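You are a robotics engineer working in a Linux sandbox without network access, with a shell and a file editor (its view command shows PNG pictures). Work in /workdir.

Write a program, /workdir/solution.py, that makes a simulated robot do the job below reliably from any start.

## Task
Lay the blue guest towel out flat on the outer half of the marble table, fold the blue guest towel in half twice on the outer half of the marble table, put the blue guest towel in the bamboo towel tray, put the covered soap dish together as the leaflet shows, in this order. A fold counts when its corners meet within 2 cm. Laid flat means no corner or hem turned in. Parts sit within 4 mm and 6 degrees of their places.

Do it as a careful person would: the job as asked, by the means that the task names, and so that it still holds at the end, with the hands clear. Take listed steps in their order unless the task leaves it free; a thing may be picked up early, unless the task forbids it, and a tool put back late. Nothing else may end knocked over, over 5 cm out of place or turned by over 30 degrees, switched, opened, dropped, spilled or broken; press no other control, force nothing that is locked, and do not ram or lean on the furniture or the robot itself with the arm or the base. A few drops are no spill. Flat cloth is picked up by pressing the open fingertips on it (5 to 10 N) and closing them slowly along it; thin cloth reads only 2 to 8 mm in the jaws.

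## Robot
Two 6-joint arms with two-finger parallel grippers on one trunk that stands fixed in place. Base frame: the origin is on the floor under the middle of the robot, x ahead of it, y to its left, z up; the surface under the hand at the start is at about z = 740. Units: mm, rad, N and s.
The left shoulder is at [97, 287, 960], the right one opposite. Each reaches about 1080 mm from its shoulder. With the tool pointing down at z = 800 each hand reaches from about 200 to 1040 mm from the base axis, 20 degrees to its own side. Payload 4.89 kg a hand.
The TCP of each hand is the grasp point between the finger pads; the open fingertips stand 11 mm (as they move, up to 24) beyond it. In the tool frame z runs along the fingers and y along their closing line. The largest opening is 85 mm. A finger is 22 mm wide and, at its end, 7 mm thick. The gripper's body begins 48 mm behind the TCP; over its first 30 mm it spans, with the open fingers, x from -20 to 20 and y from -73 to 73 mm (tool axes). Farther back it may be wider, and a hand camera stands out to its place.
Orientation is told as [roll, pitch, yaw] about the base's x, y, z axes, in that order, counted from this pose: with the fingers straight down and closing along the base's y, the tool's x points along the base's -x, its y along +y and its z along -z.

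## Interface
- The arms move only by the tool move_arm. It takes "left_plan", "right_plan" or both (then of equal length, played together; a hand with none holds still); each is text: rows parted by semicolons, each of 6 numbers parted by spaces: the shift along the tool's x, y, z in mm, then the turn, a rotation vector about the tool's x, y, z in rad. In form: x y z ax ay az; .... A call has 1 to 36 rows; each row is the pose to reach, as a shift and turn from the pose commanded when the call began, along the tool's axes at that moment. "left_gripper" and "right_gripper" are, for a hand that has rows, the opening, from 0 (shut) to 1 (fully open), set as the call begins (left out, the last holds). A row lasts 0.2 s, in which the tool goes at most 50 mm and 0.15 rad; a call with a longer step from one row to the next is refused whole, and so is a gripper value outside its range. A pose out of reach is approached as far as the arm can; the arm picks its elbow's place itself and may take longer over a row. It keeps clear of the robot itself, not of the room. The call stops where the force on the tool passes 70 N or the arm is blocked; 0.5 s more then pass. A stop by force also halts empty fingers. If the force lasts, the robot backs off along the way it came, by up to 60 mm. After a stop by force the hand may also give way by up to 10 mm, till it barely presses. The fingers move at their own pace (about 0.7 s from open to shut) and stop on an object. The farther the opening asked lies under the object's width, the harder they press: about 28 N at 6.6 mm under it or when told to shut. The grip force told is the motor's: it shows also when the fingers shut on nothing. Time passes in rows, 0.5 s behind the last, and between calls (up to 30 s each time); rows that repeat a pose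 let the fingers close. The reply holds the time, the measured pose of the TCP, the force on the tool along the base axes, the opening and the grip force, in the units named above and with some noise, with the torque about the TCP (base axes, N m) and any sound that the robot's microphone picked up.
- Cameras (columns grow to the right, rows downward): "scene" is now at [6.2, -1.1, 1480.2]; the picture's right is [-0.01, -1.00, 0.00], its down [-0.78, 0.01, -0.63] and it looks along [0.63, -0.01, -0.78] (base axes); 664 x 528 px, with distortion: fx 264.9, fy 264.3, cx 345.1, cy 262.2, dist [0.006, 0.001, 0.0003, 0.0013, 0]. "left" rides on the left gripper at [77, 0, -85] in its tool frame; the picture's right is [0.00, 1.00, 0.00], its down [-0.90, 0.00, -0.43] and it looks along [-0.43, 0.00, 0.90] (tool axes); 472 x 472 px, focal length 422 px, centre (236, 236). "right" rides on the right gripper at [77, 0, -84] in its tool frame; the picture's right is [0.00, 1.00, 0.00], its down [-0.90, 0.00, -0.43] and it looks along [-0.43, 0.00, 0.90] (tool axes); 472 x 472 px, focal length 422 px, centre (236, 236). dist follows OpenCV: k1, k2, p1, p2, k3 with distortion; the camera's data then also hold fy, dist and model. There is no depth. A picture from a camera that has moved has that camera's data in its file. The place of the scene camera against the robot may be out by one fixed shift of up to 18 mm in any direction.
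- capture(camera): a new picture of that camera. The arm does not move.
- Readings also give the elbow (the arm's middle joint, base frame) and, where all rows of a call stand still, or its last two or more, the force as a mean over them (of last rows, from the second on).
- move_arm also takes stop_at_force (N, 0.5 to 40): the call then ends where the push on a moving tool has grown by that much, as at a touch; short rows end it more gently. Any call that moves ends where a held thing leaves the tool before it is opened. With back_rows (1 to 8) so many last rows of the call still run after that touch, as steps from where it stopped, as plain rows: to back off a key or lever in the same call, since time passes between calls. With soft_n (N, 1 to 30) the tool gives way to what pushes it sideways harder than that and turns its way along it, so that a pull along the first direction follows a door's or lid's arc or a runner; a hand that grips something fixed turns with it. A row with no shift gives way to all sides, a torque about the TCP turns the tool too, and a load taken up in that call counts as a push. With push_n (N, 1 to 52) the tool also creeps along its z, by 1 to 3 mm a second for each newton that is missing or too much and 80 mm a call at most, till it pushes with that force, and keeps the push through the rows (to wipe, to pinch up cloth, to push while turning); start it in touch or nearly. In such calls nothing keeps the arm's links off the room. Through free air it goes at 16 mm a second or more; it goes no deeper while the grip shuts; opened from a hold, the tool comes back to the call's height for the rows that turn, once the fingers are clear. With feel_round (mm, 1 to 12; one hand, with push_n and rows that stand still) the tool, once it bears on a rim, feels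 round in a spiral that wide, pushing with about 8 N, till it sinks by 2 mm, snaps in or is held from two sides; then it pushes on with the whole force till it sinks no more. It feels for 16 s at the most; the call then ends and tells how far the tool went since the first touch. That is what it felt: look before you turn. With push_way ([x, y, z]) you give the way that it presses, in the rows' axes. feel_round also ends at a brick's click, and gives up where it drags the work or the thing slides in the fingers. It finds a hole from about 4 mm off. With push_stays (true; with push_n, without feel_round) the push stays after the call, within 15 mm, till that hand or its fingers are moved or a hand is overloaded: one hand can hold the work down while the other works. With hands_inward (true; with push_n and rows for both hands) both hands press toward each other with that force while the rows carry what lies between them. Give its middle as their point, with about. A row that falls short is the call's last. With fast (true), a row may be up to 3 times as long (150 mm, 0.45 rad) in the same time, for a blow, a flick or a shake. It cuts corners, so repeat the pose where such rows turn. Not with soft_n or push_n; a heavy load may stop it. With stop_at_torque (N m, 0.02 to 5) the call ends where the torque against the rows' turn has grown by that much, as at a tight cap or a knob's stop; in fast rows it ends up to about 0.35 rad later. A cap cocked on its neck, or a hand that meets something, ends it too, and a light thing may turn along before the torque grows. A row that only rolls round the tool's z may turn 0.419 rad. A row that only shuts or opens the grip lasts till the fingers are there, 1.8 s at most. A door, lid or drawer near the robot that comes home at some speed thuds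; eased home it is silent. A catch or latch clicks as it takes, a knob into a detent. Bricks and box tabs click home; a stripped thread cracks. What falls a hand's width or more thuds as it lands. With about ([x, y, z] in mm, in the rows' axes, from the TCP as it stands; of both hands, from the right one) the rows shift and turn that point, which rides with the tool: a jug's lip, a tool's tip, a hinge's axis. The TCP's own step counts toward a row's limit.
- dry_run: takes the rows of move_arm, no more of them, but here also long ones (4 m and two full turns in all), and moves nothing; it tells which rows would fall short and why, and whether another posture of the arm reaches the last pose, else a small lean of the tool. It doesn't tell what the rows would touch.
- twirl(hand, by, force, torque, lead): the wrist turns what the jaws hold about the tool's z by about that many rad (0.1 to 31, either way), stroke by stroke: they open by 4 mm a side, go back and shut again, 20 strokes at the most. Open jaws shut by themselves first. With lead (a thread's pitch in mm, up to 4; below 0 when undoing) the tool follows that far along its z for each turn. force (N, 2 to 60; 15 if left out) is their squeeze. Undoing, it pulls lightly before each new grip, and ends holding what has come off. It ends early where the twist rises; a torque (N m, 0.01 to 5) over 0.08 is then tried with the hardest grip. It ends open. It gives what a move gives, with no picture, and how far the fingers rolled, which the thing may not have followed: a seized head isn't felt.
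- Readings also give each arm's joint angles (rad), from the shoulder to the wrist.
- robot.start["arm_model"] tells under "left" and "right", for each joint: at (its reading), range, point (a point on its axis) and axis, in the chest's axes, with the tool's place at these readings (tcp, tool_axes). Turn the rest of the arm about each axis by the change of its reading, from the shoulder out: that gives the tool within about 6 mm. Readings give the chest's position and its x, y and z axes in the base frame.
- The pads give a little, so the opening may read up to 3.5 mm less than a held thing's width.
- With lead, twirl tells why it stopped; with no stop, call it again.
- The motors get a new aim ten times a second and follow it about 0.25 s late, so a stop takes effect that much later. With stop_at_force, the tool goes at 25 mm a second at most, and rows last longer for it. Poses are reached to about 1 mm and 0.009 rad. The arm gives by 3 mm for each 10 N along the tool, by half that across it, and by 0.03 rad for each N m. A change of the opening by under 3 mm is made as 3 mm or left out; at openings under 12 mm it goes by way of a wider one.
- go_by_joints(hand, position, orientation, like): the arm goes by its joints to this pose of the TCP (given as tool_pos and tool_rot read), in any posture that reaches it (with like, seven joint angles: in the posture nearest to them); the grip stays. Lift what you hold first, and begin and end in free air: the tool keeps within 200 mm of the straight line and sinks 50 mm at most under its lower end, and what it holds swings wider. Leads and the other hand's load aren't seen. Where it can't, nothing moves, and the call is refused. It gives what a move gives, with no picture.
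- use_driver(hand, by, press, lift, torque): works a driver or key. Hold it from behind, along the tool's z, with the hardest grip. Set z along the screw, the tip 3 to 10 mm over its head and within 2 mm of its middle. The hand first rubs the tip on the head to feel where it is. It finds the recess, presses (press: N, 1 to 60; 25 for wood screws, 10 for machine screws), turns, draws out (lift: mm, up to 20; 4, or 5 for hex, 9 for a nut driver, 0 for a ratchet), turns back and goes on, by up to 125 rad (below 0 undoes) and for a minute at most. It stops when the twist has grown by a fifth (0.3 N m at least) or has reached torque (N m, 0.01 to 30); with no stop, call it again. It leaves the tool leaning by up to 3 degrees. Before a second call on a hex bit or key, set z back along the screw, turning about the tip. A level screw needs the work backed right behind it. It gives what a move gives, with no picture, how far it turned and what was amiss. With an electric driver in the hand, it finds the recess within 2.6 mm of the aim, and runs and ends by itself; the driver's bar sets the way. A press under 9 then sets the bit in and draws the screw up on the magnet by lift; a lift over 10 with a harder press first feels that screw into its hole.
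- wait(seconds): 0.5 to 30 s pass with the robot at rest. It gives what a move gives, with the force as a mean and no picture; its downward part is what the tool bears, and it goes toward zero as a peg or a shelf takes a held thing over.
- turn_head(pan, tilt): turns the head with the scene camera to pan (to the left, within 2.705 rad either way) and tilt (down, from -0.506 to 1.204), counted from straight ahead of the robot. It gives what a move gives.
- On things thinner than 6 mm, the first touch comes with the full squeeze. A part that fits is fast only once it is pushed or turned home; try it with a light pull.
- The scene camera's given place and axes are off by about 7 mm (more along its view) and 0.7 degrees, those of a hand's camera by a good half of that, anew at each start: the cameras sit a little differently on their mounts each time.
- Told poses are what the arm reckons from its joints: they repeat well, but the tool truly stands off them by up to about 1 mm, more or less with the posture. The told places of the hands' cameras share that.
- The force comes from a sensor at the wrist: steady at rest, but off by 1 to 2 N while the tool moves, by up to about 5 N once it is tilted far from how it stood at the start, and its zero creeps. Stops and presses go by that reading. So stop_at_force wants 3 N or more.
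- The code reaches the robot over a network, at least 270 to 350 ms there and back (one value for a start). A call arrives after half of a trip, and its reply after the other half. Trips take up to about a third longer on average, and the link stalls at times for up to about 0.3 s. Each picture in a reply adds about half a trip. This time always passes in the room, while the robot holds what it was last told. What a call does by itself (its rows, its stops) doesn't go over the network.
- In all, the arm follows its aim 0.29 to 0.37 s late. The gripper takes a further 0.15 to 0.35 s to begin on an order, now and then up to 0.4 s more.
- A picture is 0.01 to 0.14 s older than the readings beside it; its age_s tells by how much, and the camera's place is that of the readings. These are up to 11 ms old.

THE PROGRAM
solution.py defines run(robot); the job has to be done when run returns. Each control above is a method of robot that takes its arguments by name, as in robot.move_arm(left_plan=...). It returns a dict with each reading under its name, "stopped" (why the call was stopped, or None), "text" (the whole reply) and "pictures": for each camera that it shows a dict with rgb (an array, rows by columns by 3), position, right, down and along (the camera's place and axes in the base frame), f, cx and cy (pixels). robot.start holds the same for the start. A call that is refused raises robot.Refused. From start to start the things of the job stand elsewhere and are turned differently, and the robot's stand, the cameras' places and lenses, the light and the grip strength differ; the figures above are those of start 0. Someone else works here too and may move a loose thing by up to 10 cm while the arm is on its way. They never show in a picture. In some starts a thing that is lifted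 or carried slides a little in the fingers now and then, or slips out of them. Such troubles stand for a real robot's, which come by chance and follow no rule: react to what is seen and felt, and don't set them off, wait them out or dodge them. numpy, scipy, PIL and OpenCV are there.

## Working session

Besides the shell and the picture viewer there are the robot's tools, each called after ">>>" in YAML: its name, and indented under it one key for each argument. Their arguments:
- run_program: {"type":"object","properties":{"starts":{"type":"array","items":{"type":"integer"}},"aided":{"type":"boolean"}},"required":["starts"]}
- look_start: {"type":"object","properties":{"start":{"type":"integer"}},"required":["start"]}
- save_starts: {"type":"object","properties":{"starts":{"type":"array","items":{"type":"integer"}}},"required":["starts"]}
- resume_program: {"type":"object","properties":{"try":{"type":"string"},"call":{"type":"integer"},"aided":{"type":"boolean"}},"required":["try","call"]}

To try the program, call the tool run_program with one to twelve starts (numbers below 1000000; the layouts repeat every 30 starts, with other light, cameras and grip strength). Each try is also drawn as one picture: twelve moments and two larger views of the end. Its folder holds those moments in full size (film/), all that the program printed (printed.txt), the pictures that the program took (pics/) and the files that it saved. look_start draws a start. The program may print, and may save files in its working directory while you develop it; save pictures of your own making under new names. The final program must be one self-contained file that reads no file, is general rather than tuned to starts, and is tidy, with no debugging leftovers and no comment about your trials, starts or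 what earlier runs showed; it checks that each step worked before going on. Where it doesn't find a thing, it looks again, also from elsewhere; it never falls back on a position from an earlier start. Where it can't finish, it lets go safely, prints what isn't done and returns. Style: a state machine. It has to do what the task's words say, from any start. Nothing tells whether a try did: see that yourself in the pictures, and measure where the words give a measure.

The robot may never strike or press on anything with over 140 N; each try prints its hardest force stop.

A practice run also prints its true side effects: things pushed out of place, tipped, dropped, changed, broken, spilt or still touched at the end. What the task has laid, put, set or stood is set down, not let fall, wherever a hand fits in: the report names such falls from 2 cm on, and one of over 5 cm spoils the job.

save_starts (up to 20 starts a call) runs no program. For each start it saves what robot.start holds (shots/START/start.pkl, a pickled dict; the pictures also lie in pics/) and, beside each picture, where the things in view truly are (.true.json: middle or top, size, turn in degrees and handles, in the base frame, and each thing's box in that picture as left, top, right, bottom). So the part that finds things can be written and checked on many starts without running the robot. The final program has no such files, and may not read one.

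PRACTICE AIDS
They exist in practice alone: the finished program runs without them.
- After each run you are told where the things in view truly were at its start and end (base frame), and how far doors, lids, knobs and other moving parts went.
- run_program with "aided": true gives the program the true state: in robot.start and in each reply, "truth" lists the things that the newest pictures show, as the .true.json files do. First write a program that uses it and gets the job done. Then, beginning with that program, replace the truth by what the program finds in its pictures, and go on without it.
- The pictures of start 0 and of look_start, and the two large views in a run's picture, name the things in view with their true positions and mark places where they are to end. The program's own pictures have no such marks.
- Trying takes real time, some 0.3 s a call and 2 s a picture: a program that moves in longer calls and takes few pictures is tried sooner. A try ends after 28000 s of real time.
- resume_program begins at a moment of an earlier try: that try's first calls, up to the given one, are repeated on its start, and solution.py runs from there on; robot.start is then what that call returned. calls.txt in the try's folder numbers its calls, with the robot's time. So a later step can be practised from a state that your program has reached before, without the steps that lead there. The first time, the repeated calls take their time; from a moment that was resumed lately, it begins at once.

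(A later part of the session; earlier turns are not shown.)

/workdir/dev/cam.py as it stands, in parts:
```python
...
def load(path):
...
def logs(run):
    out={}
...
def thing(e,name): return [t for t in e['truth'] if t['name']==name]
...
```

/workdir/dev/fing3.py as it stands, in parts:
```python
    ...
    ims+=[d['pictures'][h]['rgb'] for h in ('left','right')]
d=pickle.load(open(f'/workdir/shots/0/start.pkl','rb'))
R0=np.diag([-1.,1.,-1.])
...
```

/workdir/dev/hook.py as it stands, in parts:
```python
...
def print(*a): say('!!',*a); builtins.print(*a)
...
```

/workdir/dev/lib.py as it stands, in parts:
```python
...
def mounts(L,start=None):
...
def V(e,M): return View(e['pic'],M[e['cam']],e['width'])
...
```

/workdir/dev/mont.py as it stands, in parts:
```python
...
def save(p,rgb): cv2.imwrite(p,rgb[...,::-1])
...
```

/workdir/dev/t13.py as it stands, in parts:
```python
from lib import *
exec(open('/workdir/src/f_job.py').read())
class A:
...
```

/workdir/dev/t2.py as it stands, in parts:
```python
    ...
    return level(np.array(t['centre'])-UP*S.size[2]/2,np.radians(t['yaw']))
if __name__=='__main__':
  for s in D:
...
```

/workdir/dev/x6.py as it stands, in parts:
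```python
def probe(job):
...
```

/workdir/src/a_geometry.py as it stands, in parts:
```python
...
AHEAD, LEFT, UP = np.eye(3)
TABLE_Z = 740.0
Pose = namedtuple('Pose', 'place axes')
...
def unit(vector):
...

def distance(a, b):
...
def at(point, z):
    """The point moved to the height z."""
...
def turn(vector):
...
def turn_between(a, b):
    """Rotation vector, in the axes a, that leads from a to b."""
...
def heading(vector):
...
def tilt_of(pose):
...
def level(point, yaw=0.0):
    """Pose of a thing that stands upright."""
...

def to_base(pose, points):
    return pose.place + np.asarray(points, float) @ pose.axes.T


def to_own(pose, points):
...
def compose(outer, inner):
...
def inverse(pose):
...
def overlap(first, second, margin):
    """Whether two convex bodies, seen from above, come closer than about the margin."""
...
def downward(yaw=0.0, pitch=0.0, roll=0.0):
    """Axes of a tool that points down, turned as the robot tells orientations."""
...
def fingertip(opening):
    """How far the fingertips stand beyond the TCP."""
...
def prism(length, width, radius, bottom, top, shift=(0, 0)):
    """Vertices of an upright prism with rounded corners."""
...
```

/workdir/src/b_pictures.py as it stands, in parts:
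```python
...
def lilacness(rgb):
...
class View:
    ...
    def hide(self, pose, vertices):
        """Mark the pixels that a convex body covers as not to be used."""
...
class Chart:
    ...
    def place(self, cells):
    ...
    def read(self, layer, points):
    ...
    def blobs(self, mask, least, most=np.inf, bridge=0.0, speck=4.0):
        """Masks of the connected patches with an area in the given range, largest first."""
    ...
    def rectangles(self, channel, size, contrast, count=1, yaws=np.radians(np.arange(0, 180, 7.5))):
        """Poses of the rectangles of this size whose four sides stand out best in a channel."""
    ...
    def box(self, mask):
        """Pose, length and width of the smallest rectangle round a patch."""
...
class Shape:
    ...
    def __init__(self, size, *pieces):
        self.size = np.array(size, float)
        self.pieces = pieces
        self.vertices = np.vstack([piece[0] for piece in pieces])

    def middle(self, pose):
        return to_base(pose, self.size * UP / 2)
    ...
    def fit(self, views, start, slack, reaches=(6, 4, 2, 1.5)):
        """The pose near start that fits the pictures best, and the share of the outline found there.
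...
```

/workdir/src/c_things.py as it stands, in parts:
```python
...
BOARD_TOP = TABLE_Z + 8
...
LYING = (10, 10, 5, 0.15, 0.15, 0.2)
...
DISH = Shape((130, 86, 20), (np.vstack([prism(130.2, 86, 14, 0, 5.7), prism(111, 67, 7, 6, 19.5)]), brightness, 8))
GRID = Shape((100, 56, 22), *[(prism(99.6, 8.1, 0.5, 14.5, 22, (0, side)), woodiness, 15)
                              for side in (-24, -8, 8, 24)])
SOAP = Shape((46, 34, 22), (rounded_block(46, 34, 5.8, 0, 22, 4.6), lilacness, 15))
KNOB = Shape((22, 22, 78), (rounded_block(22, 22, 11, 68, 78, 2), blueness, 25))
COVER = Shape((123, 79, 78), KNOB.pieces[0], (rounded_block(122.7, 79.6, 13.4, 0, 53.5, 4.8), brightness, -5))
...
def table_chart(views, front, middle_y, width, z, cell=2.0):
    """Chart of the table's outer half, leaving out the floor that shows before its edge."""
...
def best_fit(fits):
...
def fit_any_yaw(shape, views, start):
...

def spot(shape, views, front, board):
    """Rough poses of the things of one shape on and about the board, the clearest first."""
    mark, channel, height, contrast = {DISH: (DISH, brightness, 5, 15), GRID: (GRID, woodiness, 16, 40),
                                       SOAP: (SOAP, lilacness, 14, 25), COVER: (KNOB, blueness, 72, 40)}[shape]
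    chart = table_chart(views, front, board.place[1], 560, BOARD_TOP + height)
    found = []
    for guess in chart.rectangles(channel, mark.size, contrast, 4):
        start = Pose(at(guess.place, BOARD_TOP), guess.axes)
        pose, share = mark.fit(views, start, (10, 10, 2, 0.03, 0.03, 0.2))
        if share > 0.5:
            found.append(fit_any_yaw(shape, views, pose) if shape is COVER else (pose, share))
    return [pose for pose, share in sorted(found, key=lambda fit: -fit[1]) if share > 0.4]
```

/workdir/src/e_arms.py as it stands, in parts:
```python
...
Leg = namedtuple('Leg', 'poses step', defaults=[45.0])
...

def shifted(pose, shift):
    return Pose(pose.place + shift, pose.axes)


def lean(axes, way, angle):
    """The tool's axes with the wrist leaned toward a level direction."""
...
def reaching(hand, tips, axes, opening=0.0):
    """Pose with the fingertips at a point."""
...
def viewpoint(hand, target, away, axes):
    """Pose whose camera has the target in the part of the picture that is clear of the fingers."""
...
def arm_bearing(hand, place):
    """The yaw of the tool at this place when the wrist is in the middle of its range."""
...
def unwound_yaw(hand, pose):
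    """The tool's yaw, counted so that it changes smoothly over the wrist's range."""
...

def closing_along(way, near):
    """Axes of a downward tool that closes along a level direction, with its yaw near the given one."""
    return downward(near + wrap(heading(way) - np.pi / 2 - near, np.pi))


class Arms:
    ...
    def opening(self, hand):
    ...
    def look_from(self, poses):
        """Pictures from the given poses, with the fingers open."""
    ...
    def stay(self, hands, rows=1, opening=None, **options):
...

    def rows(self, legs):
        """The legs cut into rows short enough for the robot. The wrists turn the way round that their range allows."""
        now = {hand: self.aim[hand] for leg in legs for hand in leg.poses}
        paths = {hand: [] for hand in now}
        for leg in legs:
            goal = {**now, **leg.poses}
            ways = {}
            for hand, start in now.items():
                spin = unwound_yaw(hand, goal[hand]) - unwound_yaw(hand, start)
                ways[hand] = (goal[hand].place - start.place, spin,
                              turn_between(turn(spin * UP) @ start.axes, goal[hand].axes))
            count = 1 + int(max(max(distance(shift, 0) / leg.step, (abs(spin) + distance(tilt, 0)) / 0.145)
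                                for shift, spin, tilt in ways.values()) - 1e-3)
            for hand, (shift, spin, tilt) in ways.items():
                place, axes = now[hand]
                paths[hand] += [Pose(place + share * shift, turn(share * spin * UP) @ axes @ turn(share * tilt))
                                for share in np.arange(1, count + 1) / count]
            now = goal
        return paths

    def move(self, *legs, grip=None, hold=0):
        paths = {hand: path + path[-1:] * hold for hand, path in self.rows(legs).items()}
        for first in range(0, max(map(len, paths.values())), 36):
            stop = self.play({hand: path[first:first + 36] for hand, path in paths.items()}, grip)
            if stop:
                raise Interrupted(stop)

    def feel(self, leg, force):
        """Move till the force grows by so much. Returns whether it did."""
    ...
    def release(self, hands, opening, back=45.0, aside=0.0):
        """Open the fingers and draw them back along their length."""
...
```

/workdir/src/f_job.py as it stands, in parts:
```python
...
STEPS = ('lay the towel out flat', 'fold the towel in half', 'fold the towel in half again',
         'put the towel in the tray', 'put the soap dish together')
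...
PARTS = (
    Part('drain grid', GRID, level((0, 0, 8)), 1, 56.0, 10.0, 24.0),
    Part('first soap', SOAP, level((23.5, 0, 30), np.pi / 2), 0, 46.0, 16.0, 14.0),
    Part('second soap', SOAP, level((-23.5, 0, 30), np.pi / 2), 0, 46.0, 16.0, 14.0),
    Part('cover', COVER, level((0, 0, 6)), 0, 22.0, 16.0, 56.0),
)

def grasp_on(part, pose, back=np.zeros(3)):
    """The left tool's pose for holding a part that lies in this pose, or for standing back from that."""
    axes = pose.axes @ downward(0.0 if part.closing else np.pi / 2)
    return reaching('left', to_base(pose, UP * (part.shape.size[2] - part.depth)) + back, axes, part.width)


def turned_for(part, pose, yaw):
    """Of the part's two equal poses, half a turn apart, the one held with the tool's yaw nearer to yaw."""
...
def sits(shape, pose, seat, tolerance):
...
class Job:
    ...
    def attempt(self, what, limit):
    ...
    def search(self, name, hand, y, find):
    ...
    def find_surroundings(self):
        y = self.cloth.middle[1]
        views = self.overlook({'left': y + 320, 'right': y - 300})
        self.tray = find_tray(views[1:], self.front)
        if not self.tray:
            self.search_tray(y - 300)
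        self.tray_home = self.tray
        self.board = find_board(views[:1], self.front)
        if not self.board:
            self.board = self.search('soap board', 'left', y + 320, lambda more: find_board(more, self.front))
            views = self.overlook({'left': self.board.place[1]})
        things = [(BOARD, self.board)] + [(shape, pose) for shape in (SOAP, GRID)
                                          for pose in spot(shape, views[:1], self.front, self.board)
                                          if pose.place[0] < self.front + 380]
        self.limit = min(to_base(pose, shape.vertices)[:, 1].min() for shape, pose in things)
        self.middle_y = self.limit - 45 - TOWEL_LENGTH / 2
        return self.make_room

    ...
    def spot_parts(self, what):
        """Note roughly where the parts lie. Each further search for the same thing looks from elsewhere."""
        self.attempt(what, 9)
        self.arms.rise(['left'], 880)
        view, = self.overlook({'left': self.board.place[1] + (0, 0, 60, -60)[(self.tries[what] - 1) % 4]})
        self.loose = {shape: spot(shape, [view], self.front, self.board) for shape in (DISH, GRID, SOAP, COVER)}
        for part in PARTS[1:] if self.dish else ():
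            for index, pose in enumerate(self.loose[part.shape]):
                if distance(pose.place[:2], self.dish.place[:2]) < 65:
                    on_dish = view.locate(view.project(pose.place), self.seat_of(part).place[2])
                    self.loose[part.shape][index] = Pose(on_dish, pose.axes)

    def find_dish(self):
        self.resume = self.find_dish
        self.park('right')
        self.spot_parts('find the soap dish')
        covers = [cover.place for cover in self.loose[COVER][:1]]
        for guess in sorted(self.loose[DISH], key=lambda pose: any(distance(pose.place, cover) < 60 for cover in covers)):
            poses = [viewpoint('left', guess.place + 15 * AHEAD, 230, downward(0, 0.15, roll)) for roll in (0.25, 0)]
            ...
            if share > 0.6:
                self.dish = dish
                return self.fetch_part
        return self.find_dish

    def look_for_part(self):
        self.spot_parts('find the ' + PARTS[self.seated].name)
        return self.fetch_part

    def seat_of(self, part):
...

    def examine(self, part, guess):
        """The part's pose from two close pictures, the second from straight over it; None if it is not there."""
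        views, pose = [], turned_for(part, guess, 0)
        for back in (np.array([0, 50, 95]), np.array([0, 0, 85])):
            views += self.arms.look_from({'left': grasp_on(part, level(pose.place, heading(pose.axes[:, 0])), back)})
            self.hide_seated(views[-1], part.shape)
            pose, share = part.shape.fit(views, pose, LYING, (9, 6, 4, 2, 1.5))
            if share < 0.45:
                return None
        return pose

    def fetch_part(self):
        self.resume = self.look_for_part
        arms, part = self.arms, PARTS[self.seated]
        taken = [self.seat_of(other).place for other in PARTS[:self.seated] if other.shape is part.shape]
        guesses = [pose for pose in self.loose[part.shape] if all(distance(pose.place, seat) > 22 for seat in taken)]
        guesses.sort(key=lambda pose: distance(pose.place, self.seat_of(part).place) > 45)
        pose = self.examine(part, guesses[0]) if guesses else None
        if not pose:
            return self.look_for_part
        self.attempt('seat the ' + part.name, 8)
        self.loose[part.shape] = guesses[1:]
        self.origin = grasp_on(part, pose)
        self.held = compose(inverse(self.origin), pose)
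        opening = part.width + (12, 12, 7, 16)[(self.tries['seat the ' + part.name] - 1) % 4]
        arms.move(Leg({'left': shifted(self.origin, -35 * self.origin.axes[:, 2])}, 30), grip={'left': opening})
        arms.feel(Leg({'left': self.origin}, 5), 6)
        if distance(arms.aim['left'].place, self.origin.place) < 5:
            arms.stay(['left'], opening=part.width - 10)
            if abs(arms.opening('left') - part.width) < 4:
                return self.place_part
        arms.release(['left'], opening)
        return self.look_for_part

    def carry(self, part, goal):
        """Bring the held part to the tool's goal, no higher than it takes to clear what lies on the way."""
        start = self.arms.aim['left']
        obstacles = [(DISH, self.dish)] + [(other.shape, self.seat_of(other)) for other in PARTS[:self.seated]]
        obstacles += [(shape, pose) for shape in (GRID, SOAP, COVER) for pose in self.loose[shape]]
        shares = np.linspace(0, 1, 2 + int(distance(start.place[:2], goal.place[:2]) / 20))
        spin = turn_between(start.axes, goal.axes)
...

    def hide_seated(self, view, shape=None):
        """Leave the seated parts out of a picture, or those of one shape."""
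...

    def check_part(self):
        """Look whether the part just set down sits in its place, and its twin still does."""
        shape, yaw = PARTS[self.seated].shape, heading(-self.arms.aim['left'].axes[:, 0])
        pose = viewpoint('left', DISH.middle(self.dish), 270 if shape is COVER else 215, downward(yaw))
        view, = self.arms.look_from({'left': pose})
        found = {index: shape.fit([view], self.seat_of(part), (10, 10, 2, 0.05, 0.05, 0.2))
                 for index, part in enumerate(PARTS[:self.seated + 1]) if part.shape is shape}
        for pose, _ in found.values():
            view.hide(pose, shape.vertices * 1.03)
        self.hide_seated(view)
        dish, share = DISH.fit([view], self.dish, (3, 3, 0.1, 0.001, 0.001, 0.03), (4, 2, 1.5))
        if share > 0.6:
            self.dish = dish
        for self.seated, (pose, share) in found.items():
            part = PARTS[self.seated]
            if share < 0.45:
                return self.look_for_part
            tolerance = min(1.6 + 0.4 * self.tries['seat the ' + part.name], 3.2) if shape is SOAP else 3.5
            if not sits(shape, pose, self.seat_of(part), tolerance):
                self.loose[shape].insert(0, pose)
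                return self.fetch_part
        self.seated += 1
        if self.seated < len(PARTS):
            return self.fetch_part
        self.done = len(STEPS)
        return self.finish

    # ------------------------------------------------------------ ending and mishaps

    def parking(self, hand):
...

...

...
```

View /workdir/dev/a.png

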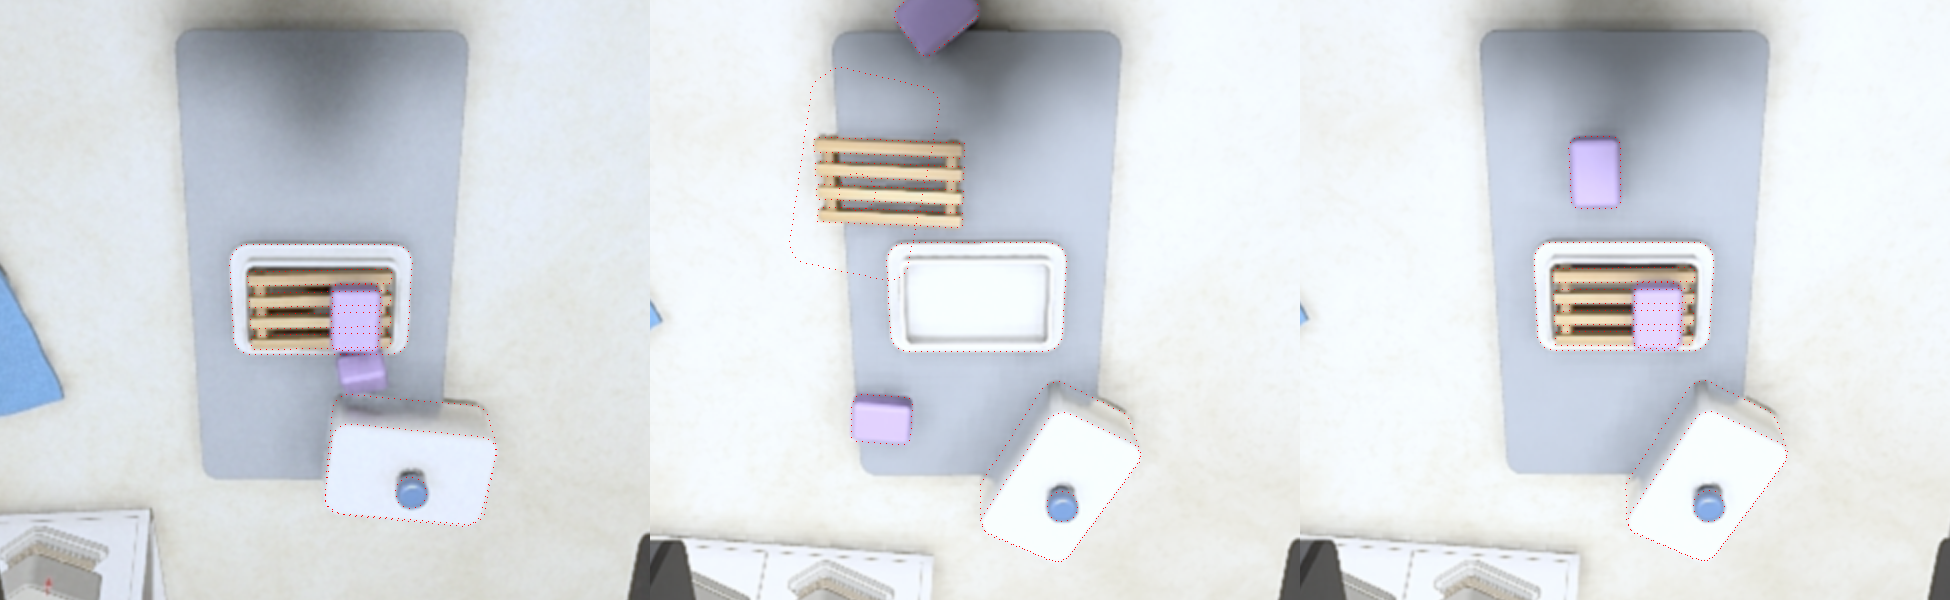

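```bash
cd /workdir && grep -A3 "^{" runs/016_start1/log.txt | cut -c1-700 | head -4; python3 - <<'EOF'
import pickle,re,collections
R=pickle.load(open('/workdir/runs/016_start1/probe.pkl','rb'))
C=collections.Counter(re.sub(r'-?\d+\.?\d*','N',r[-1])[:330] for r in R)
for k,v in C.most_common(8): print(v,k)
EOF
```

```text
{'stopped': None, 'text': "right hand would fall short: row 2, 3, 4 (row 2: the arm would meet the robot's body; short by 91.0 mm and 0.0 rad; no clear posture reaches the last pose from here; it does with the tool turned by [0.07, 0.244, 0.0] rad about the base axes)", 'right hand would fall short': "row 2, 3, 4 (row 2: the arm would meet the robot's body; short by 91.0 mm and 0.0 rad; no clear posture reaches the last pose from here; it does with the tool turned by [0.07, 0.244, 0.0] rad about the base axes)", 'pictures': {}}
{'stopped': None, 'text': "right hand would fall short: row 2, 3, 4 (row 2: the arm would meet the robot's body; short by 91.0 mm and 0.0 rad; no clear posture reaches the last pose from here; it does with the tool turned by [0.0, 0.262, 0.0] rad about the base axes)", 'right hand would fall short': "row 2, 3, 4 (row 2: the arm would meet the robot's body; short by 91.0 mm and 0.0 rad; no clear posture reaches the last pose from here; it does with the tool turned by [0.0, 0.262, 0.0] rad about the base axes)", 'pictures': {}}
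!! Not done: lay the towel out flat
!! Not done: fold the towel in half
228 right hand would fall short: row N, N, N (row N: the arm would meet the robot's body; short by N mm and N rad; no clear posture reaches the last pose from here; it does with the tool turned by [N, N, N] rad about the base axes)
75 every row is in reach
39 right hand would fall short: row N, N, N, N (row N: the arm would meet the other arm; short by N mm and N rad; no clear posture reaches the last pose from here; it does with the tool turned by [N, N, N] rad about the base axes)
38 right hand would fall short: row N, N, N, N (row N: the arm would meet the robot's body; short by N mm and N rad; no clear posture reaches the last pose from here; it does with the tool turned by [N, N, N] rad about the base axes)
34 right hand would fall short: row N, N, N (row N: the arm would meet the robot's body; short by N mm and N rad; another posture of the arm reaches the last pose)
28 right hand would fall short: row N, N (row N: the arm would meet the robot's body; short by N mm and N rad; another posture of the arm reaches the last pose)
28 right hand would fall short: row N (row N: the arm would meet the robot's body; short by N mm and N rad; another posture of the arm reaches the last pose)
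21 right hand would fall short: row N, N, N, N (row N: the arm would meet the robot's body; short by N mm and N rad; another posture of the arm reaches the last pose)
```

```bash
cd /workdir && python3 - <<'EOF'
import pickle,re,collections
R=pickle.load(open('/workdir/runs/016_start1/probe.pkl','rb'))
D={r[:5]:r[5] for r in R}
def c(t):
    if 'every row' in t: return '  OK '
    rows=re.search(r'short: row ([\d, ]+)',t).group(1).replace(', ','').strip()
    k='b' if "robot's body" in t else 'o' if 'other arm' in t else 's' if 'itself' in t else '?'
    return ('%s%s%s'%(rows,k,'+' if 'another posture' in t else '')).rjust(5)
for front in (298,348,398,498):
    print('front',front,'  lean .85 | 1.0 | 1.15 | flipped 1.0 ; yaw -.3 0 .35 .7 1.0')
    for y in (-150,-100,-50,0,50,100,150,200):
        print('%4d'%y,' |'.join(' '.join(c(D[(f,front,y,ln,yaw)]).ljust(6) for yaw in (-0.3,0.0,0.35,0.7,1.0)) for f,ln in((0,.85),(0,1.),(0,1.15),(1,1.)) if (f,front,y,ln,0.) in D))
print(set(re.search(r'\(row \d: ([^;]*)',t).group(1) for t in D.values() if 'every' not in t))
EOF
```

```text
front 298   lean .85 | 1.0 | 1.15 | flipped 1.0 ; yaw -.3 0 .35 .7 1.0
-150  234b   234b  1234b  1234b  1234b  |1234?   234b  1234b  1234b  1234b  |1234?   234b  1234b  1234b  1234b 
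-100  234?   234b   234b  1234b  1234b  |1234?   234b   234b  1234b  1234b  |1234?   234b   234b  1234b  1234b  | 234b   234b   234b  1234b+ 1234b+
 -50 1234?   234b   234b   234b  1234b  |1234?   234b   234b  1234b  1234b  |1234?  1234b   234b  1234b  1234b 
   0 1234?   234b   234b   234b   234b  |1234?   234b   234b   234b   234b  |1234?  1234b   234b   234b  1234b  | 234b   234b   234b   234b   234b 
  50 1234?   234b   234b   234b   234b  |1234?   234b   234b   234b   234b  |1234?   234b   234b   234b   234b 
 100 1234o   234b   234b   234b   234b  |1234o   234b   234b   234b   234b  |1234o   234b   234b   234b   234b  |1234o   234b   234b   234b   234b 
 150 1234o  1234o   234b   234b   234b  |1234o  1234o   234b   234b   234b  |1234o  1234o   234b   234b   234b 
 200 1234o  1234o  1234o   234b   234b  |1234o  1234o  1234o   234b   234b  |1234o  1234o  1234o   234b   234b  |1234o  1234o   234b   234b   234b 
front 348   lean .85 | 1.0 | 1.15 | flipped 1.0 ; yaw -.3 0 .35 .7 1.0
-150   OK   234b+  1234b  1234b+ 1234b  | 234b   234b  1234b+ 1234b+ 1234b+ | 234b   234b  1234b  1234b  1234b+
-100   OK    23b+   234b  1234b  1234b  | 23b+   234b   234b  1234b+ 1234b+ | 234b   234b   234b  1234b+ 1234b+ | 23b+   234b   234b  1234b+ 1234b+
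 -50   OK    23b+   234b   234b  1234b  | 23b+   234b   234b   234b  1234b  |1234?   234b   234b  1234b+ 1234b+
   0   OK    23b+   234b   234b   234b  | 12?+   234b   234b   234b   234b  |1234?   234b   234b   234b   234b  | 23b+   234b   234b   234b   234b 
  50   2?+    2b+   23b+   234b   234b  | 12?+   234b   234b   234b   234b  |1234?   234b   234b   234b   234b 
 100 1234o+   2b+   23b+   234b   234b  |1234?   234b   234b   234b   234b  |1234?   234b   234b   234b   234b  |1234o+  234b   234b   234b   234b 
 150 1234o   12o+   23b+   234b   234b  |1234o  1234o   234b   234b   234b  |1234o  1234o   234b   234b   234b 
 200 1234o  1234o  123o+   234b   234b  |1234o  1234o  1234o   234b   234b  |1234o  1234o  1234o   234b   234b  |1234o  1234o   234b   234b   234b 
front 398   lean .85 | 1.0 | 1.15 | flipped 1.0 ; yaw -.3 0 .35 .7 1.0
-150   3b+   23b+  1234b  1234b  1234b  | 234b   234b  1234b  1234b+ 1234b  | 234b   234b  1234b+ 1234b+ 1234b+
-100   OK    23b+   234b   234b  123b+  | 23b+   234b   234b  1234b  1234b  | 234b   234b   234b  1234b+ 1234b+ | 23b+   234b   234b  1234b  1234b 
 -50   OK    23b+   234b   234b   23b+  |  3b+   234b   234b   234b   234b  | 234b   234b   234b  234b+  1234b 
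   0   OK     3b+   234b   234b   23b+  |  3b+   234b   234b   234b   234b  | 234b   234b   234b   234b   234b  |  3b+   234b   234b   234b   234b 
  50   OK     3b+   234b   234b    2b+  |  OK    234b   234b   234b  234b+  | 234b   234b   234b   234b  234b+ 
 100 1234o+   3b+   234b   234b    2b+  |1234o+  234b   234b   234b  234b+  |1234o+  234b   234b   234b  234b+  |1234o+  234b   234b   234b  234b+ 
 150 1234o  234o+   23b+  234b+    2b+  |1234o   234b   234b   234b  234b+  |1234o   234b   234b   234b  234b+ 
 200 1234o  1234o   23b+   23b+    OK   |1234o  1234o  1234o   234b    2b+  |1234o  1234o  1234o   234b  234b+  |1234o  1234o   234b   234b    2b+ 
front 498   lean .85 | 1.0 | 1.15 | flipped 1.0 ; yaw -.3 0 .35 .7 1.0
-150   OK     2b+    2b+    OK     OK   |234b+   234b  234b+    2b+    OK   | 234b   234b  234b+  123b+    2b+ 
-100   OK     2b+    2b+    OK     OK   |234b+   234b  234b+    OK     OK   | 234b   234b  234b+    2?+    OK   |234b+   234b  234b+    OK     OK  
 -50   OK     2b+    2b+    OK     OK   | 23b+   234b  234b+    OK     OK   | 234b   234b  234b+    OK     OK  
   0   OK     2b+    2b+    OK     OK   | 23b+  234b+   23b+    OK     OK   | 234b   234b  234b+    OK     OK   | 23b+  234b+   23b+    OK     OK  
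  50   OK     OK     OK     OK     OK   |  2b+  234b+   23b+    OK     OK   | 234b   234b  234b+    OK     OK  
 100   OK     OK     OK     OK     OK   | 12o+  234b+   23b+    OK     OK   |1234o   234b  234b+    OK     OK   | 12o+  234b+   23b+    OK     OK  
 150 123o+    OK     OK     OK     OK   |1234o+ 234b+    2b+    OK     OK   |1234o   234b  234b+    OK     OK  
 200 1234o+ 234o+    OK     OK     OK   |1234o  1234o+   2b+    OK     OK   |1234o  1234o+ 234b+    OK     OK   |1234o  1234o+   2b+    OK     OK  
{'the arm would meet the other arm', "the arm would meet the robot's body", 'joint 4 at its end (1 is at the shoulder)', 'joint 6 at its end (1 is at the shoulder)'}
```

```bash
cd /workdir && python3 - <<'EOF'
s=open('src/b_pictures.py').read()
s=s.replace('''        self.vertices = np.vstack([piece[0] for piece in pieces])
''','''        self.vertices = np.vstack([piece[0] for piece in pieces])
        self.block = prism(*size[:2], 4, 0, size[2])
''')
open('src/b_pictures.py','w').write(s)

s=open('src/c_things.py').read()
a=s.index("def spot(")
s=s[:a]+'''def fit_any_way_up(shape, views, middle):
    trials = [Pose(middle - axes @ (shape.size * UP / 2), axes) for axes in Rotation.random(90, 0).as_matrix()]
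    pose, share = best_fit(shape.fit(views, trial, (15, 15, 15, 0.4, 0.4, 0.4), (14, 8, 4, 2)) for trial in trials)
    return (pose if pose.axes[2, 2] > 0 else compose(pose, Pose(shape.size * UP, turn(np.pi * AHEAD)))), share


def spot(shape, view, front, board):
    """Rough poses of the things of one shape on and about the board, the clearest first."""
    mark, channel, height, contrast, count = {
        DISH: (DISH, brightness, 5, 15, 3), GRID: (GRID, woodiness, 16, 40, 1),
        SOAP: (SOAP, lilacness, 14, 25, 2), COVER: (KNOB, blueness, 72, 40, 1)}[shape]
    chart = table_chart([view], front, board.place[1], 640, BOARD_TOP + height)
    fits = []
    for guess in chart.rectangles(channel, mark.size, contrast, 4):
        start = Pose(at(guess.place, BOARD_TOP), guess.axes)
        pose, share = mark.fit([view], start, (10, 10, 2, 0.03, 0.03, 0.2))
        if share > 0.5:
            fits.append(fit_any_yaw(shape, [view], pose) if shape is COVER else (pose, share))
    found = [pose for pose, share in sorted(fits, key=lambda fit: -fit[1]) if share > 0.4]
    if shape is SOAP:
        for pose in found:
            chart.seen &= (abs(to_own(pose, chart.points)[..., :2]) > SOAP.size[:2] / 2 + 4).any(-1)
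        patches = chart.blobs(lilacness(chart.rgb) > 16, 250, 5000, speck=8)
        found += [shifted(chart.box(patch)[0], -height * UP) for patch in patches]
    return found[:count]
'''
open('src/c_things.py','w').write(s)

s=open('src/e_arms.py').read()
t='''def shifted(pose, shift):
    return Pose(pose.place + shift, pose.axes)


'''
s=s.replace(t,'')
open('src/e_arms.py','w').write(s)
s=open('src/a_geometry.py').read()
s=s.replace('def to_base(',t+'def to_base(',1)
open('src/a_geometry.py','w').write(s)

s=open('src/f_job.py').read()
s=s.replace("for pose in spot(shape, views[:1], self.front, self.board)","for pose in spot(shape, views[0], self.front, self.board)")
s=s.replace("spot(shape, [view], self.front, self.board)","spot(shape, view, self.front, self.board)")
s=s.replace("46.0, 16.0, 14.0)","46.0, 16.0, 25.0)").replace("22.0, 16.0, 56.0)","22.0, 16.0, 62.0)").replace("56.0, 10.0, 24.0)","56.0, 10.0, 26.0)")
s=s.replace('''                self.dish = dish
                return self.fetch_part
        return self.find_dish
''','''                self.dish = dish
                if PARTS[self.seated].shape is GRID:
                    return self.fetch_part
                self.seated -= 1
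                return self.check_part
        return self.find_dish
''')
a=s.index("    def examine("); b=s.index("    def hide_seated(")
s=s[:a]+'''    def examine(self, part, guess):
        """The part's pose from close pictures, the last from straight over it; None if it is not there."""
        views, pose = [], turned_for(part, guess, 0)

        def look(back):
            views.extend(self.arms.look_from({'left': grasp_on(part, level(pose.place, heading(pose.axes[:, 0])), back)}))
            self.hide_seated(views[-1], part.shape)

        for back in ((0, 50, 95), (0, 0, 85)):
            look(back)
            found, share = part.shape.fit(views, pose, LYING, (9, 6, 4, 2, 1.5))
            pose = found if share > 0.45 else pose
        if part.shape is SOAP and share < 0.68:
            look((30, -55, 90))
            pose, share = best_fit([SOAP.fit(views, pose, LYING), fit_any_way_up(SOAP, views, SOAP.middle(pose))])
        if part.shape is SOAP and tilt_of(pose) < 0.13:
            pose = level(SOAP.middle(pose) - SOAP.size * UP / 2, heading(pose.axes[:, 0]))
        return pose if share > 0.45 else None

    def take(self, pose, tool, width, margin):
        """Close the fingers on a part of this width. Returns whether they hold it."""
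        arms = self.arms
        self.origin, self.held = tool, compose(inverse(tool), pose)
        arms.move(Leg({'left': shifted(tool, -35 * tool.axes[:, 2])}, 30), grip={'left': width + margin})
        arms.feel(Leg({'left': tool}, 5), 6)
        if distance(arms.aim['left'].place, tool.place) < 5:
            arms.stay(['left'], opening=width - 10)
            if abs(arms.opening('left') - width) < 4:
                return True
        arms.release(['left'], width + margin)
        return False

    def fetch_part(self):
        self.resume = self.look_for_part
        part = PARTS[self.seated]
        taken = [self.seat_of(other).place for other in PARTS[:self.seated] if other.shape is part.shape]
        guesses = [pose for pose in self.loose[part.shape] if all(distance(pose.place, seat) > 22 for seat in taken)]
        guesses.sort(key=lambda pose: distance(pose.place, self.seat_of(part).place) > 45)
        pose = self.examine(part, guesses[0]) if guesses else None
        if not pose:
            return self.look_for_part
        self.attempt('seat the ' + part.name, 9)
        self.loose[part.shape] = guesses[1:]
        if part.shape is SOAP and tilt_of(pose) > 0.45:
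            self.lay_soap_flat(pose)
            return self.look_for_part
        margin = (12, 12, 7, 16)[(self.tries['seat the ' + part.name] - 1) % 4]
        return self.place_part if self.take(pose, grasp_on(part, pose), part.width, margin) else self.look_for_part

    def lay_soap_flat(self, pose):
        """Take a soap that stands on edge or leans, and tip it onto its face on the bare table."""
        axis = np.argmin(abs(pose.axes[2, :2]))
        closing, normal, width = pose.axes[:, axis], pose.axes[:, 2], SOAP.size[axis]
        down = unit(closing * closing[2] - UP)
        closing = closing * np.sign(np.cross(closing, down) @ normal)
        tips = SOAP.middle(pose) + 4 * down
        tool = Pose(tips - fingertip(width) * down, np.c_[np.cross(closing, down), closing, down])
        self.arms.move(Leg({'left': shifted(tool, 100 * UP)}))
        if self.take(pose, tool, width, 12):
            tips = np.array([self.front + 130, self.board.place[1] - 220, TABLE_Z + 13])
            tipped = reaching('left', tips, lean(downward(np.pi), -AHEAD, min(np.arccos(-normal @ down), 0.95)), width)
            self.carry(SOAP, Pose(tipped.place + 40 * UP, downward(np.pi)))
            self.arms.move(Leg({'left': shifted(tipped, 22 * UP)}))
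            self.set_down(tipped)
            self.arms.release(['left'], width + 12)

    def carry(self, shape, goal):
        """Bring the held part to the tool's goal, no higher than it takes to clear what lies on the way."""
        start = self.arms.aim['left']
        obstacles = [(DISH, self.dish)] + [(part.shape, self.seat_of(part)) for part in PARTS[:self.seated]]
        obstacles += [(other, pose) for other in (GRID, SOAP, COVER) for pose in self.loose[other]]
        path = []
        for share in np.linspace(0, 1, 2 + int(distance(start.place[:2], goal.place[:2]) / 20)):
            tool = between('left', start, goal, share)
            body = to_base(compose(tool, self.held), shape.block)
            floor = max([BOARD_TOP + 12] + [to_base(pose, other.block)[:, 2].max() + 17 for other, pose in obstacles
                                            if overlap(body, to_base(pose, other.block), 28)])
            path.append(shifted(tool, UP * (floor - body[:, 2].min())))
        self.arms.move(*[Leg({'left': pose}, 22) for pose in path + [goal]], hold=1)

    def set_down(self, goal):
        """Lower the held part till it bears. Returns how far above the goal the tool stopped."""
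        self.arms.feel(Leg({'left': shifted(goal, -2.0 * UP)}, 2.2), 4)
        return self.arms.tool('left').place[2] - goal.place[2]

    def put_back(self, part):
        self.carry(part.shape, shifted(self.origin, 18 * UP))
        self.set_down(self.origin)
        self.arms.release(['left'], part.width + 12)

    def place_part(self):
        """Look at the part in the fingers and at the dish under it, then set it down on its seat."""
        arms, part = self.arms, PARTS[self.seated]
        seat = turned_for(part, self.seat_of(part), heading(-arms.aim['left'].axes[:, 0]))
        off_twin = at(seat.place - self.dish.place, 0)
        self.carry(part.shape, shifted(compose(seat, inverse(self.held)), part.hover * UP + off_twin))
        view = arms.look('left')
        pose, share = best_fit(part.shape.fit([view], shifted(compose(view.tool, self.held), -slid * UP), IN_FINGERS[part.shape])
                               for slid in (0, 8))
        if share > 0.35:
            self.held = compose(inverse(view.tool), pose)
        view.hide(pose, part.shape.vertices * 1.03)
        self.hide_seated(view)
        dish, share = DISH.fit([view], self.dish, (2, 2, 0.1, 0.001, 0.001, 0.01), (4, 2, 1.5))
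        if share < 0.55 or distance(dish.place, self.dish.place) > 3:
            self.put_back(part)
            return self.find_dish
        goal = compose(seat, inverse(self.held))
        low = 9 if part.shape is SOAP else 19
        arms.move(Leg({'left': shifted(goal, part.hover * UP)}, 12), Leg({'left': shifted(goal, low * UP)}, 12))
        gap = self.set_down(goal)
        if gap > 6 and part.shape is not SOAP:
            arms.stay(['left'], 2, push_n=8, feel_round=5)
            gap = arms.tool('left').place[2] - goal.place[2]
        if gap > 8:
            self.put_back(part)
            return self.find_dish
        arms.release(['left'], part.width + 10, 30)
        return self.check_part

'''+s[b:]
a=s.index("    def check_part("); b=s.index("    # ------------------------------------------------------------ ending and mishaps")
s=s[:a]+'''    def check_part(self):
        """Look whether the part just set down sits in its place, and its twin still does."""
        shape, yaw = PARTS[self.seated].shape, heading(-self.arms.aim['left'].axes[:, 0])
        pose = viewpoint('left', DISH.middle(self.dish), 270 if shape is COVER else 215, downward(yaw))
        view, = self.arms.look_from({'left': pose})
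        found = {index: shape.fit([view], self.seat_of(part), (10, 10, 2, 0.04, 0.04, 0.2))
                 for index, part in enumerate(PARTS[:self.seated + 1]) if part.shape is shape}
        for pose, _ in found.values():
            view.hide(pose, shape.vertices * 1.03)
        self.hide_seated(view)
        dish, share = DISH.fit([view], self.dish, (3, 3, 0.1, 0.001, 0.001, 0.03), (4, 2, 1.5))
        if share < 0.35 or distance(dish.place, self.dish.place) > 3:
            self.seated = min(self.seated + 1, len(PARTS) - 1)
            return self.find_dish
        for self.seated, (pose, share) in found.items():
            part = PARTS[self.seated]
            if share < 0.45:
                return self.look_for_part
            tolerance = min(1.9 + 0.3 * self.tries['seat the ' + part.name], 3.2) if shape is SOAP else 3.5
            if not sits(shape, pose, self.seat_of(part), tolerance):
                self.loose[shape].insert(0, pose)
                return self.fetch_part
        self.seated += 1
        if self.seated < len(PARTS):
            return self.fetch_part
        self.done = len(STEPS)
        return self.finish

'''+s[b:]
s=s.replace('''

def grasp_on(part''','''IN_FINGERS = {GRID: (5, 0.3, 3, 0.02, 0.08, 0.01), SOAP: (0.3, 5, 3, 0.02, 0.02, 0.01), COVER: (1, 5, 3, 0.08, 0.02, 0.06)}


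def grasp_on(part''',1)
open('src/f_job.py','w').write(s)

s=open('src/e_arms.py').read()
s=s.replace('''def closing_along(''','''def turning(hand, start, goal):
    """The spin about the vertical, the way round that the wrist's range allows, and the tilt from pose to pose."""
    spin = unwound_yaw(hand, goal) - unwound_yaw(hand, start)
    return spin, turn_between(turn(spin * UP) @ start.axes, goal.axes)


def between(hand, start, goal, share):
    spin, tilt = turning(hand, start, goal)
    return Pose(start.place + share * (goal.place - start.place), turn(share * spin * UP) @ start.axes @ turn(share * tilt))


def closing_along(''')
a=s.index("    def rows("); b=s.index("    def move(")
s=s[:a]+'''    def rows(self, legs):
        """The legs cut into rows short enough for the robot."""
        now = {hand: self.aim[hand] for leg in legs for hand in leg.poses}
        paths = {hand: [] for hand in now}
        for leg in legs:
            goal, count = {**now, **leg.poses}, 1
            for hand, start in now.items():
                spin, tilt = turning(hand, start, goal[hand])
                need = max(distance(start.place, goal[hand].place) / leg.step, (abs(spin) + distance(tilt, 0)) / 0.145)
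                count = max(count, int(np.ceil(need - 1e-3)))
            for hand, start in now.items():
                paths[hand] += [between(hand, start, goal[hand], row / count) for row in range(1, count + 1)]
            now = goal
        return paths

'''+s[b:]
open('src/e_arms.py','w').write(s)
EOF
cd dev; cat > t16.py <<'EOF'
from lib import *
import json
# spot on all overlook pictures of runs 014..016
NM={DISH:'china soap dish',GRID:'bamboo drain grid',SOAP:'lavender guest soap',COVER:'china soap dish cover'}
bad=0;n=0
for run in ('012','013','014','015','016'):
  for s,L in logs(run).items():
    M=mounts(L)
    E=[e for e in L if e['cam']=='left' and e['tag'] in('find_surroundings','look_for_part') and e['pic']['position'][2]>1200][:3]
    for e in E:
        b=thing(e,'soap board')
        if not b: continue
        b=b[0]['centre']; v=V(e,M)
        for sh in NM:
            P=spot(sh,v,b[0]-210,level(b)); T=thing(e,NM[sh]); n+=1
            d=[min([distance(sh.middle(p)[:2],t['centre'][:2]) for p in P[:2]],default=999) for t in T]
            if max(d,default=0)>18: print(run,s,e['n'],NM[sh],np.round(d),[t['centre'] for t in T],[p.place.round() for p in P])
print(n)
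EOF
python3 t16.py 2>&1 | tail -20
```

```text
0
```

```bash
cd /workdir/dev; python3 - <<'EOF'
import pickle
L=pickle.load(open('/workdir/runs/016_start4/log.pkl','rb'))
for e in L[:6]: print(e['tag'],e['cam'],e['pic']['position'],e['truth'] and [t['name'] for t in e['truth']])
EOF
```

```text
survey left [ 323.   330.1 1334.8] ['blue guest towel', 'outer half of the marble table', 'tray', 'bamboo drain grid', 'lavender guest soap', 'lavender guest soap', 'china soap dish cover']
survey right [ 323.3  -90.6 1335. ] ['blue guest towel', 'outer half of the marble table', 'tray', 'bamboo drain grid', 'lavender guest soap', 'lavender guest soap', 'china soap dish cover']
find_surroundings left [ 404.5  345.8 1334.9] ['blue guest towel', 'outer half of the marble table', 'tray', 'bamboo drain grid', 'lavender guest soap', 'lavender guest soap', 'china soap dish cover']
find_surroundings right [ 404.  -274.2 1335. ] ['blue guest towel', 'outer half of the marble table', 'tray', 'bamboo drain grid', 'lavender guest soap', 'lavender guest soap', 'china soap dish cover']
find_dish left [ 404.2  403.8 1335. ] ['blue guest towel', 'outer half of the marble table', 'tray', 'bamboo drain grid', 'lavender guest soap', 'lavender guest soap', 'china soap dish cover', 'bamboo towel tray']
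find_dish left [608.7 350.4 967.2] ['blue guest towel', 'outer half of the marble table', 'tray', 'bamboo drain grid', 'lavender guest soap', 'lavender guest soap', 'china soap dish cover', 'china soap dish', 'soap board', 'soap dish leaflet', 'bamboo towel tray']
```

```bash
cd /workdir/dev; cat > t16.py <<'EOF'
from lib import *
import json
NM={DISH:'china soap dish',GRID:'bamboo drain grid',SOAP:'lavender guest soap',COVER:'china soap dish cover'}
n=0
for run in ('012','013','014','015','016'):
  for s,L in logs(run).items():
    M=mounts(L)
    E=[e for e in L if e['cam']=='left' and e['tag'] in('find_surroundings','look_for_part') and e['pic']['position'][2]>1200][:3]
    T0=json.load(open(f'/workdir/shots/{s}/pics/000_scene.true.json'))['things']; b=[t for t in T0 if t['name']=='soap board'][0]['centre']
    for e in E:
        v=V(e,M)
        for sh in NM:
            P=spot(sh,v,b[0]-210,level(b)); T=thing(e,NM[sh]) or ([t for t in T0 if t['name']==NM[sh]] if e['tag']!='look_for_part' else []); n+=1
            d=[min([distance(sh.middle(p)[:2],t['centre'][:2]) for p in P[:2]],default=999) for t in T]
            if max(d,default=0)>18: print(run,s,e['n'],NM[sh],np.round(d),[t['centre'] for t in T],[p.place.round() for p in P])
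print(n)
EOF
python3 t16.py 2>&1 | tail -20
```

```text
256
```

```bash
cd /workdir && python3 - <<'EOF'
import pickle,numpy as np
S=pickle.load(open('shots/0/start.pkl','rb'))
m=S['arm_model']['right']
for k,v in m.items():
    if k=='joints':
        for j in v: print(j)
    else: print(k,v)
EOF
grep -h -A1 SHORT runs/015_start{0,18,10,3,24}/log.txt | cut -c1-420
```

```text
at [0.2419, 0.14678, 0.0, 1.82387, 1.971, 1.57062, 0.24173]
range [[-2.96706, 2.96706], [-1.65806, 1.95477], [0.0, 0.0], [0.03491, 2.86234], [-1.15192, 4.76475], [-2.96706, 2.96706], [-3.05433, 3.05433]]
point [[60.0, -420.0, 0.0], [26.9, -286.0, 0.0], [26.9, -286.0, 0.0], [118.7, -398.3, 420.4], [469.3, -311.8, 267.8], [438.8, -188.5, 267.8], [535.9, -164.5, 167.8]]
axis [[0.0, 0.0, 1.0], [-0.2396, 0.9709, 0.0], [0.0, 0.0, 0.0], [-0.2396, 0.9709, 0.0], [0.2396, -0.9709, 0.0], [-0.9709, -0.2396, -0.0003], [0.0002, 0.0002, -1.0]]
slides [False, False, False, False, False, False, False]
tcp [536.0, -164.5, 25.8]
tool_axes [[-1.0, -0.0001, -0.0002], [-0.0001, 1.0, 0.0002], [0.0002, 0.0002, -1.0]]
    SHORT right [386.3  21.8 745.3] [362.4 -42.8 798.8] [-0.1 -0.1 -0.3] [  8.6  60.5   0.  148.2 255.5  36.8  53.3]
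    TEXT t: 153.9 / left_tool_pos: [469.2, 450.2, 1059.1] / left_tool_rot: [-0.007, -0.004, -0.606] / left_ft_force: [0.1, 0.4, -0.1] / left_torque: [-0.03, -0.02, -0.01] / left_width: 85.3 / left_gripper_force: 0.0 / left_joint angles: [-0.41, -0.23, 0.0, 1.986, 1.752, 1.566, -1.016] / left_elbow: [-26.1, 374.9, 1374.1] / right_tool_pos: [362.4, -42.8, 798.8] / right_tool_rot: [1.148, 0.006, -0.351] / right_ft_force
--
    SHORT right [337.   83.9 745.3] [312.6  16.8 838.7] [-0.1 -0.3  0.2] [ 24.6  51.6   0.  147.8 256.6  49.3  67.1]
    TEXT t: 158.9 / left_tool_pos: [419.7, 512.0, 1060.6] / left_tool_rot: [-0.002, 0.005, -0.599] / left_ft_force: [-0.2, 0.5, 0.0] / left_torque: [-0.06, -0.02, -0.01] / left_width: 50.4 / left_gripper_force: 0.0 / left_joint angles: [-0.616, -0.335, 0.0, 2.056, 1.716, 1.576, -1.215] / left_elbow: [-50.1, 333.1, 1361.1] / right_tool_pos: [312.6, 16.8, 838.7] / right_tool_rot: [1.148, -0.001, -0.344] / right_ft_forc
--
    SHORT right [286.8  93.7 745.3] [261.7  28.1 852.7] [-0.2  0.3 -0. ] [ 33.   50.4   0.  150.6 261.6  57.1  73. ]
    TEXT t: 185.9 / left_tool_pos: [368.8, 523.4, 1062.0] / left_tool_rot: [0.002, 0.002, -0.597] / left_ft_force: [0.3, -0.4, -0.1] / left_torque: [0.06, 0.03, 0.01] / left_width: 49.6 / left_gripper_force: 0.0 / left_joint angles: [-0.745, -0.475, 0.0, 2.133, 1.66, 1.573, -1.342] / left_elbow: [-77.9, 283.0, 1338.1] / right_tool_pos: [261.7, 28.1, 852.7] / right_tool_rot: [1.146, -0.002, -0.355] / right_ft_force: [
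--
    SHORT right [285.9 134.1 745.3] [261.2  67.3 853.9] [-0.2 -0.1  0. ] [ 40.   47.3   0.  144.8 254.6  63.   76.6]
    TEXT t: 194.5 / left_tool_pos: [370.8, 640.9, 1062.5] / left_tool_rot: [0.004, 0.002, -0.604] / left_ft_force: [0.2, -0.3, -0.1] / left_torque: [0.05, 0.03, 0.01] / left_width: 50.2 / left_gripper_force: 0.1 / left_joint angles: [-0.976, -0.314, 0.0, 2.039, 1.728, 1.573, -1.58] / left_elbow: [-8.1, 307.0, 1363.8] / right_tool_pos: [261.2, 67.3, 853.9] / right_tool_rot: [1.147, 0.0, -0.349] / right_ft_force: [-2.0
--
    SHORT right [285.6 135.1 745.3] [261.3  70.  854.7] [ 0.2 -0.2  0.3] [ 40.3  47.5   0.  144.4 254.7  63.   76.7]
    TEXT t: 199.7 / left_tool_pos: [367.0, 568.6, 1061.8] / left_tool_rot: [0.002, 0.003, -0.598] / left_ft_force: [-0.1, 0.2, 0.0] / left_torque: [-0.02, -0.03, 0.03] / left_width: 50.4 / left_gripper_force: 0.1 / left_joint angles: [-0.852, -0.428, 0.0, 2.108, 1.682, 1.574, -1.45] / left_elbow: [-50.9, 282.9, 1347.1] / right_tool_pos: [261.3, 70.0, 854.7] / right_tool_rot: [1.154, -0.003, -0.345] / right_ft_force: 
```

```bash
cd /workdir/dev && cat > kin.py <<'EOF'
from lib import *
M=pickle.load(open('/workdir/shots/0/start.pkl','rb'))['arm_model']['right']
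def fk(q):
    T=Pose(np.array([0,0,960.]),np.eye(3)); pts=[]
    for a,p,ax,v in zip(M['at'],M['point'],M['axis'],q):
        pts.append(to_base(T,p)); R=turn((v-a)*np.array(ax)); T=compose(T,Pose(np.array(p)-R@p,R))
    return np.array(pts),compose(T,Pose(np.array(M['tcp']),np.array(M['tool_axes']).T))
def wrist(pose,flip=1):
    w=to_base(pose,-242*UP); fw,aside=turn(arm_bearing('right',w)*UP).T[:2]
    link=flip*unit(np.cross(pose.axes[:,2],aside)); return w,w-100*link,w-100*link-127*aside
if __name__=='__main__':
    for q in ([8.6,60.5,0,148.2,255.5,36.8,53.3],[24.6,51.6,0,147.8,256.6,49.3,67.1],[33,50.4,0,150.6,261.6,57.1,73],[40,47.3,0,144.8,254.6,63,76.6]):
        P,T=fk(np.radians(q)); print(T.place.round(),'elbow',P[3].round(),'w1',P[4].round(),'w2',P[5].round(),'w3',P[6].round(),[w.round() for w in wrist(T)])
    R=pickle.load(open('/workdir/runs/016_start1/probe.pkl','rb')); out=[]
    import re
    for flip,front,y,ln,yaw,t in R:
        up=downward(-np.pi/2+yaw+np.pi*flip); inward=turn(yaw*UP)[:,0]; axes=lean(up,-inward,ln); spot=np.array([front-15,y+32,TABLE_Z]); sg=np.sign(axes[2,1])
        f=lambda sh,o: Pose(spot+sh-axes@(0,-sg*o/2,fingertip(o)),axes)
        P=[f(-70*inward+90*UP,85),f(-70*inward-38*UP,85),f(-38*UP,85),f(5*UP,14)]
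        bad=[] if 'every' in t else [int(k) for k in re.search(r'short: row ([\d, ]+)',t).group(1).replace(',',' ').split()]
        if 'every' in t or "robot's body" in t:
            for k,p in enumerate(P):
                if k+1 in bad and k+1!=bad[0]: continue
                out.append(np.r_[k+1 in bad,np.ravel(wrist(p))])
    np.save('/tmp/probe.npy',out)
    A=np.array(out); im=np.full((900,1500,3),255,np.uint8)
    for j,(c,off) in enumerate(((4,0),(7,750))):
        for r in A:
            col=(0,0,255) if r[0] else (0,150,0)
            cv2.circle(im,(int(off+150+r[c]*1.3),int(430-(r[c+2]-650)*1.2)),2,col,-1)
            cv2.circle(im,(int(off+150+r[c]*1.3),int(650-r[c+1]*.45)),2,col,-1)
        for x in range(-100,401,100): cv2.putText(im,str(x),(int(off+150+x*1.3),445),0,.4,(0,0,0),1); cv2.line(im,(int(off+150+x*1.3),0),(int(off+150+x*1.3),900),(200,200,200),1)
        for z in range(700,1001,100): cv2.putText(im,str(z),(off+2,int(430-(z-650)*1.2)),0,.4,(0,0,0),1)
        for y in range(-400,401,200): cv2.putText(im,str(y),(off+2,int(650-y*.45)),0,.4,(0,0,0),1)
    cv2.imwrite('a.png',im)
EOF
python3 kin.py
```

```text
[363. -43. 799.] elbow [ 425. -358. 1169.] w1 [ 239. -386.  825.] w2 [ 219. -260.  825.] w3 [ 318. -164.  857.] [array([ 287., -250.,  898.]), array([ 220., -260.,  825.]), array([ 239., -386.,  825.])]
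[312.  17. 839.] elbow [ 360. -275. 1224.] w1 [ 242. -329.  854.] w2 [ 189. -214.  854.] w3 [ 269. -105.  897.] [array([ 238., -191.,  938.]), array([ 189., -214.,  854.]), array([ 242., -329.,  854.])]
[262.  28. 852.] elbow [ 331. -236. 1231.] w1 [ 213. -312.  865.] w2 [ 144. -206.  865.] w3 [217. -94. 911.] [array([ 185., -179.,  952.]), array([ 144., -206.,  865.]), array([ 213., -312.,  865.])]
[261.  67. 854.] elbow [ 295. -214. 1248.] w1 [ 232. -267.  865.] w2 [ 150. -169.  865.] w3 [217. -54. 912.] [array([ 186., -140.,  953.]), array([ 150., -169.,  865.]), array([ 232., -267.,  865.])]
```

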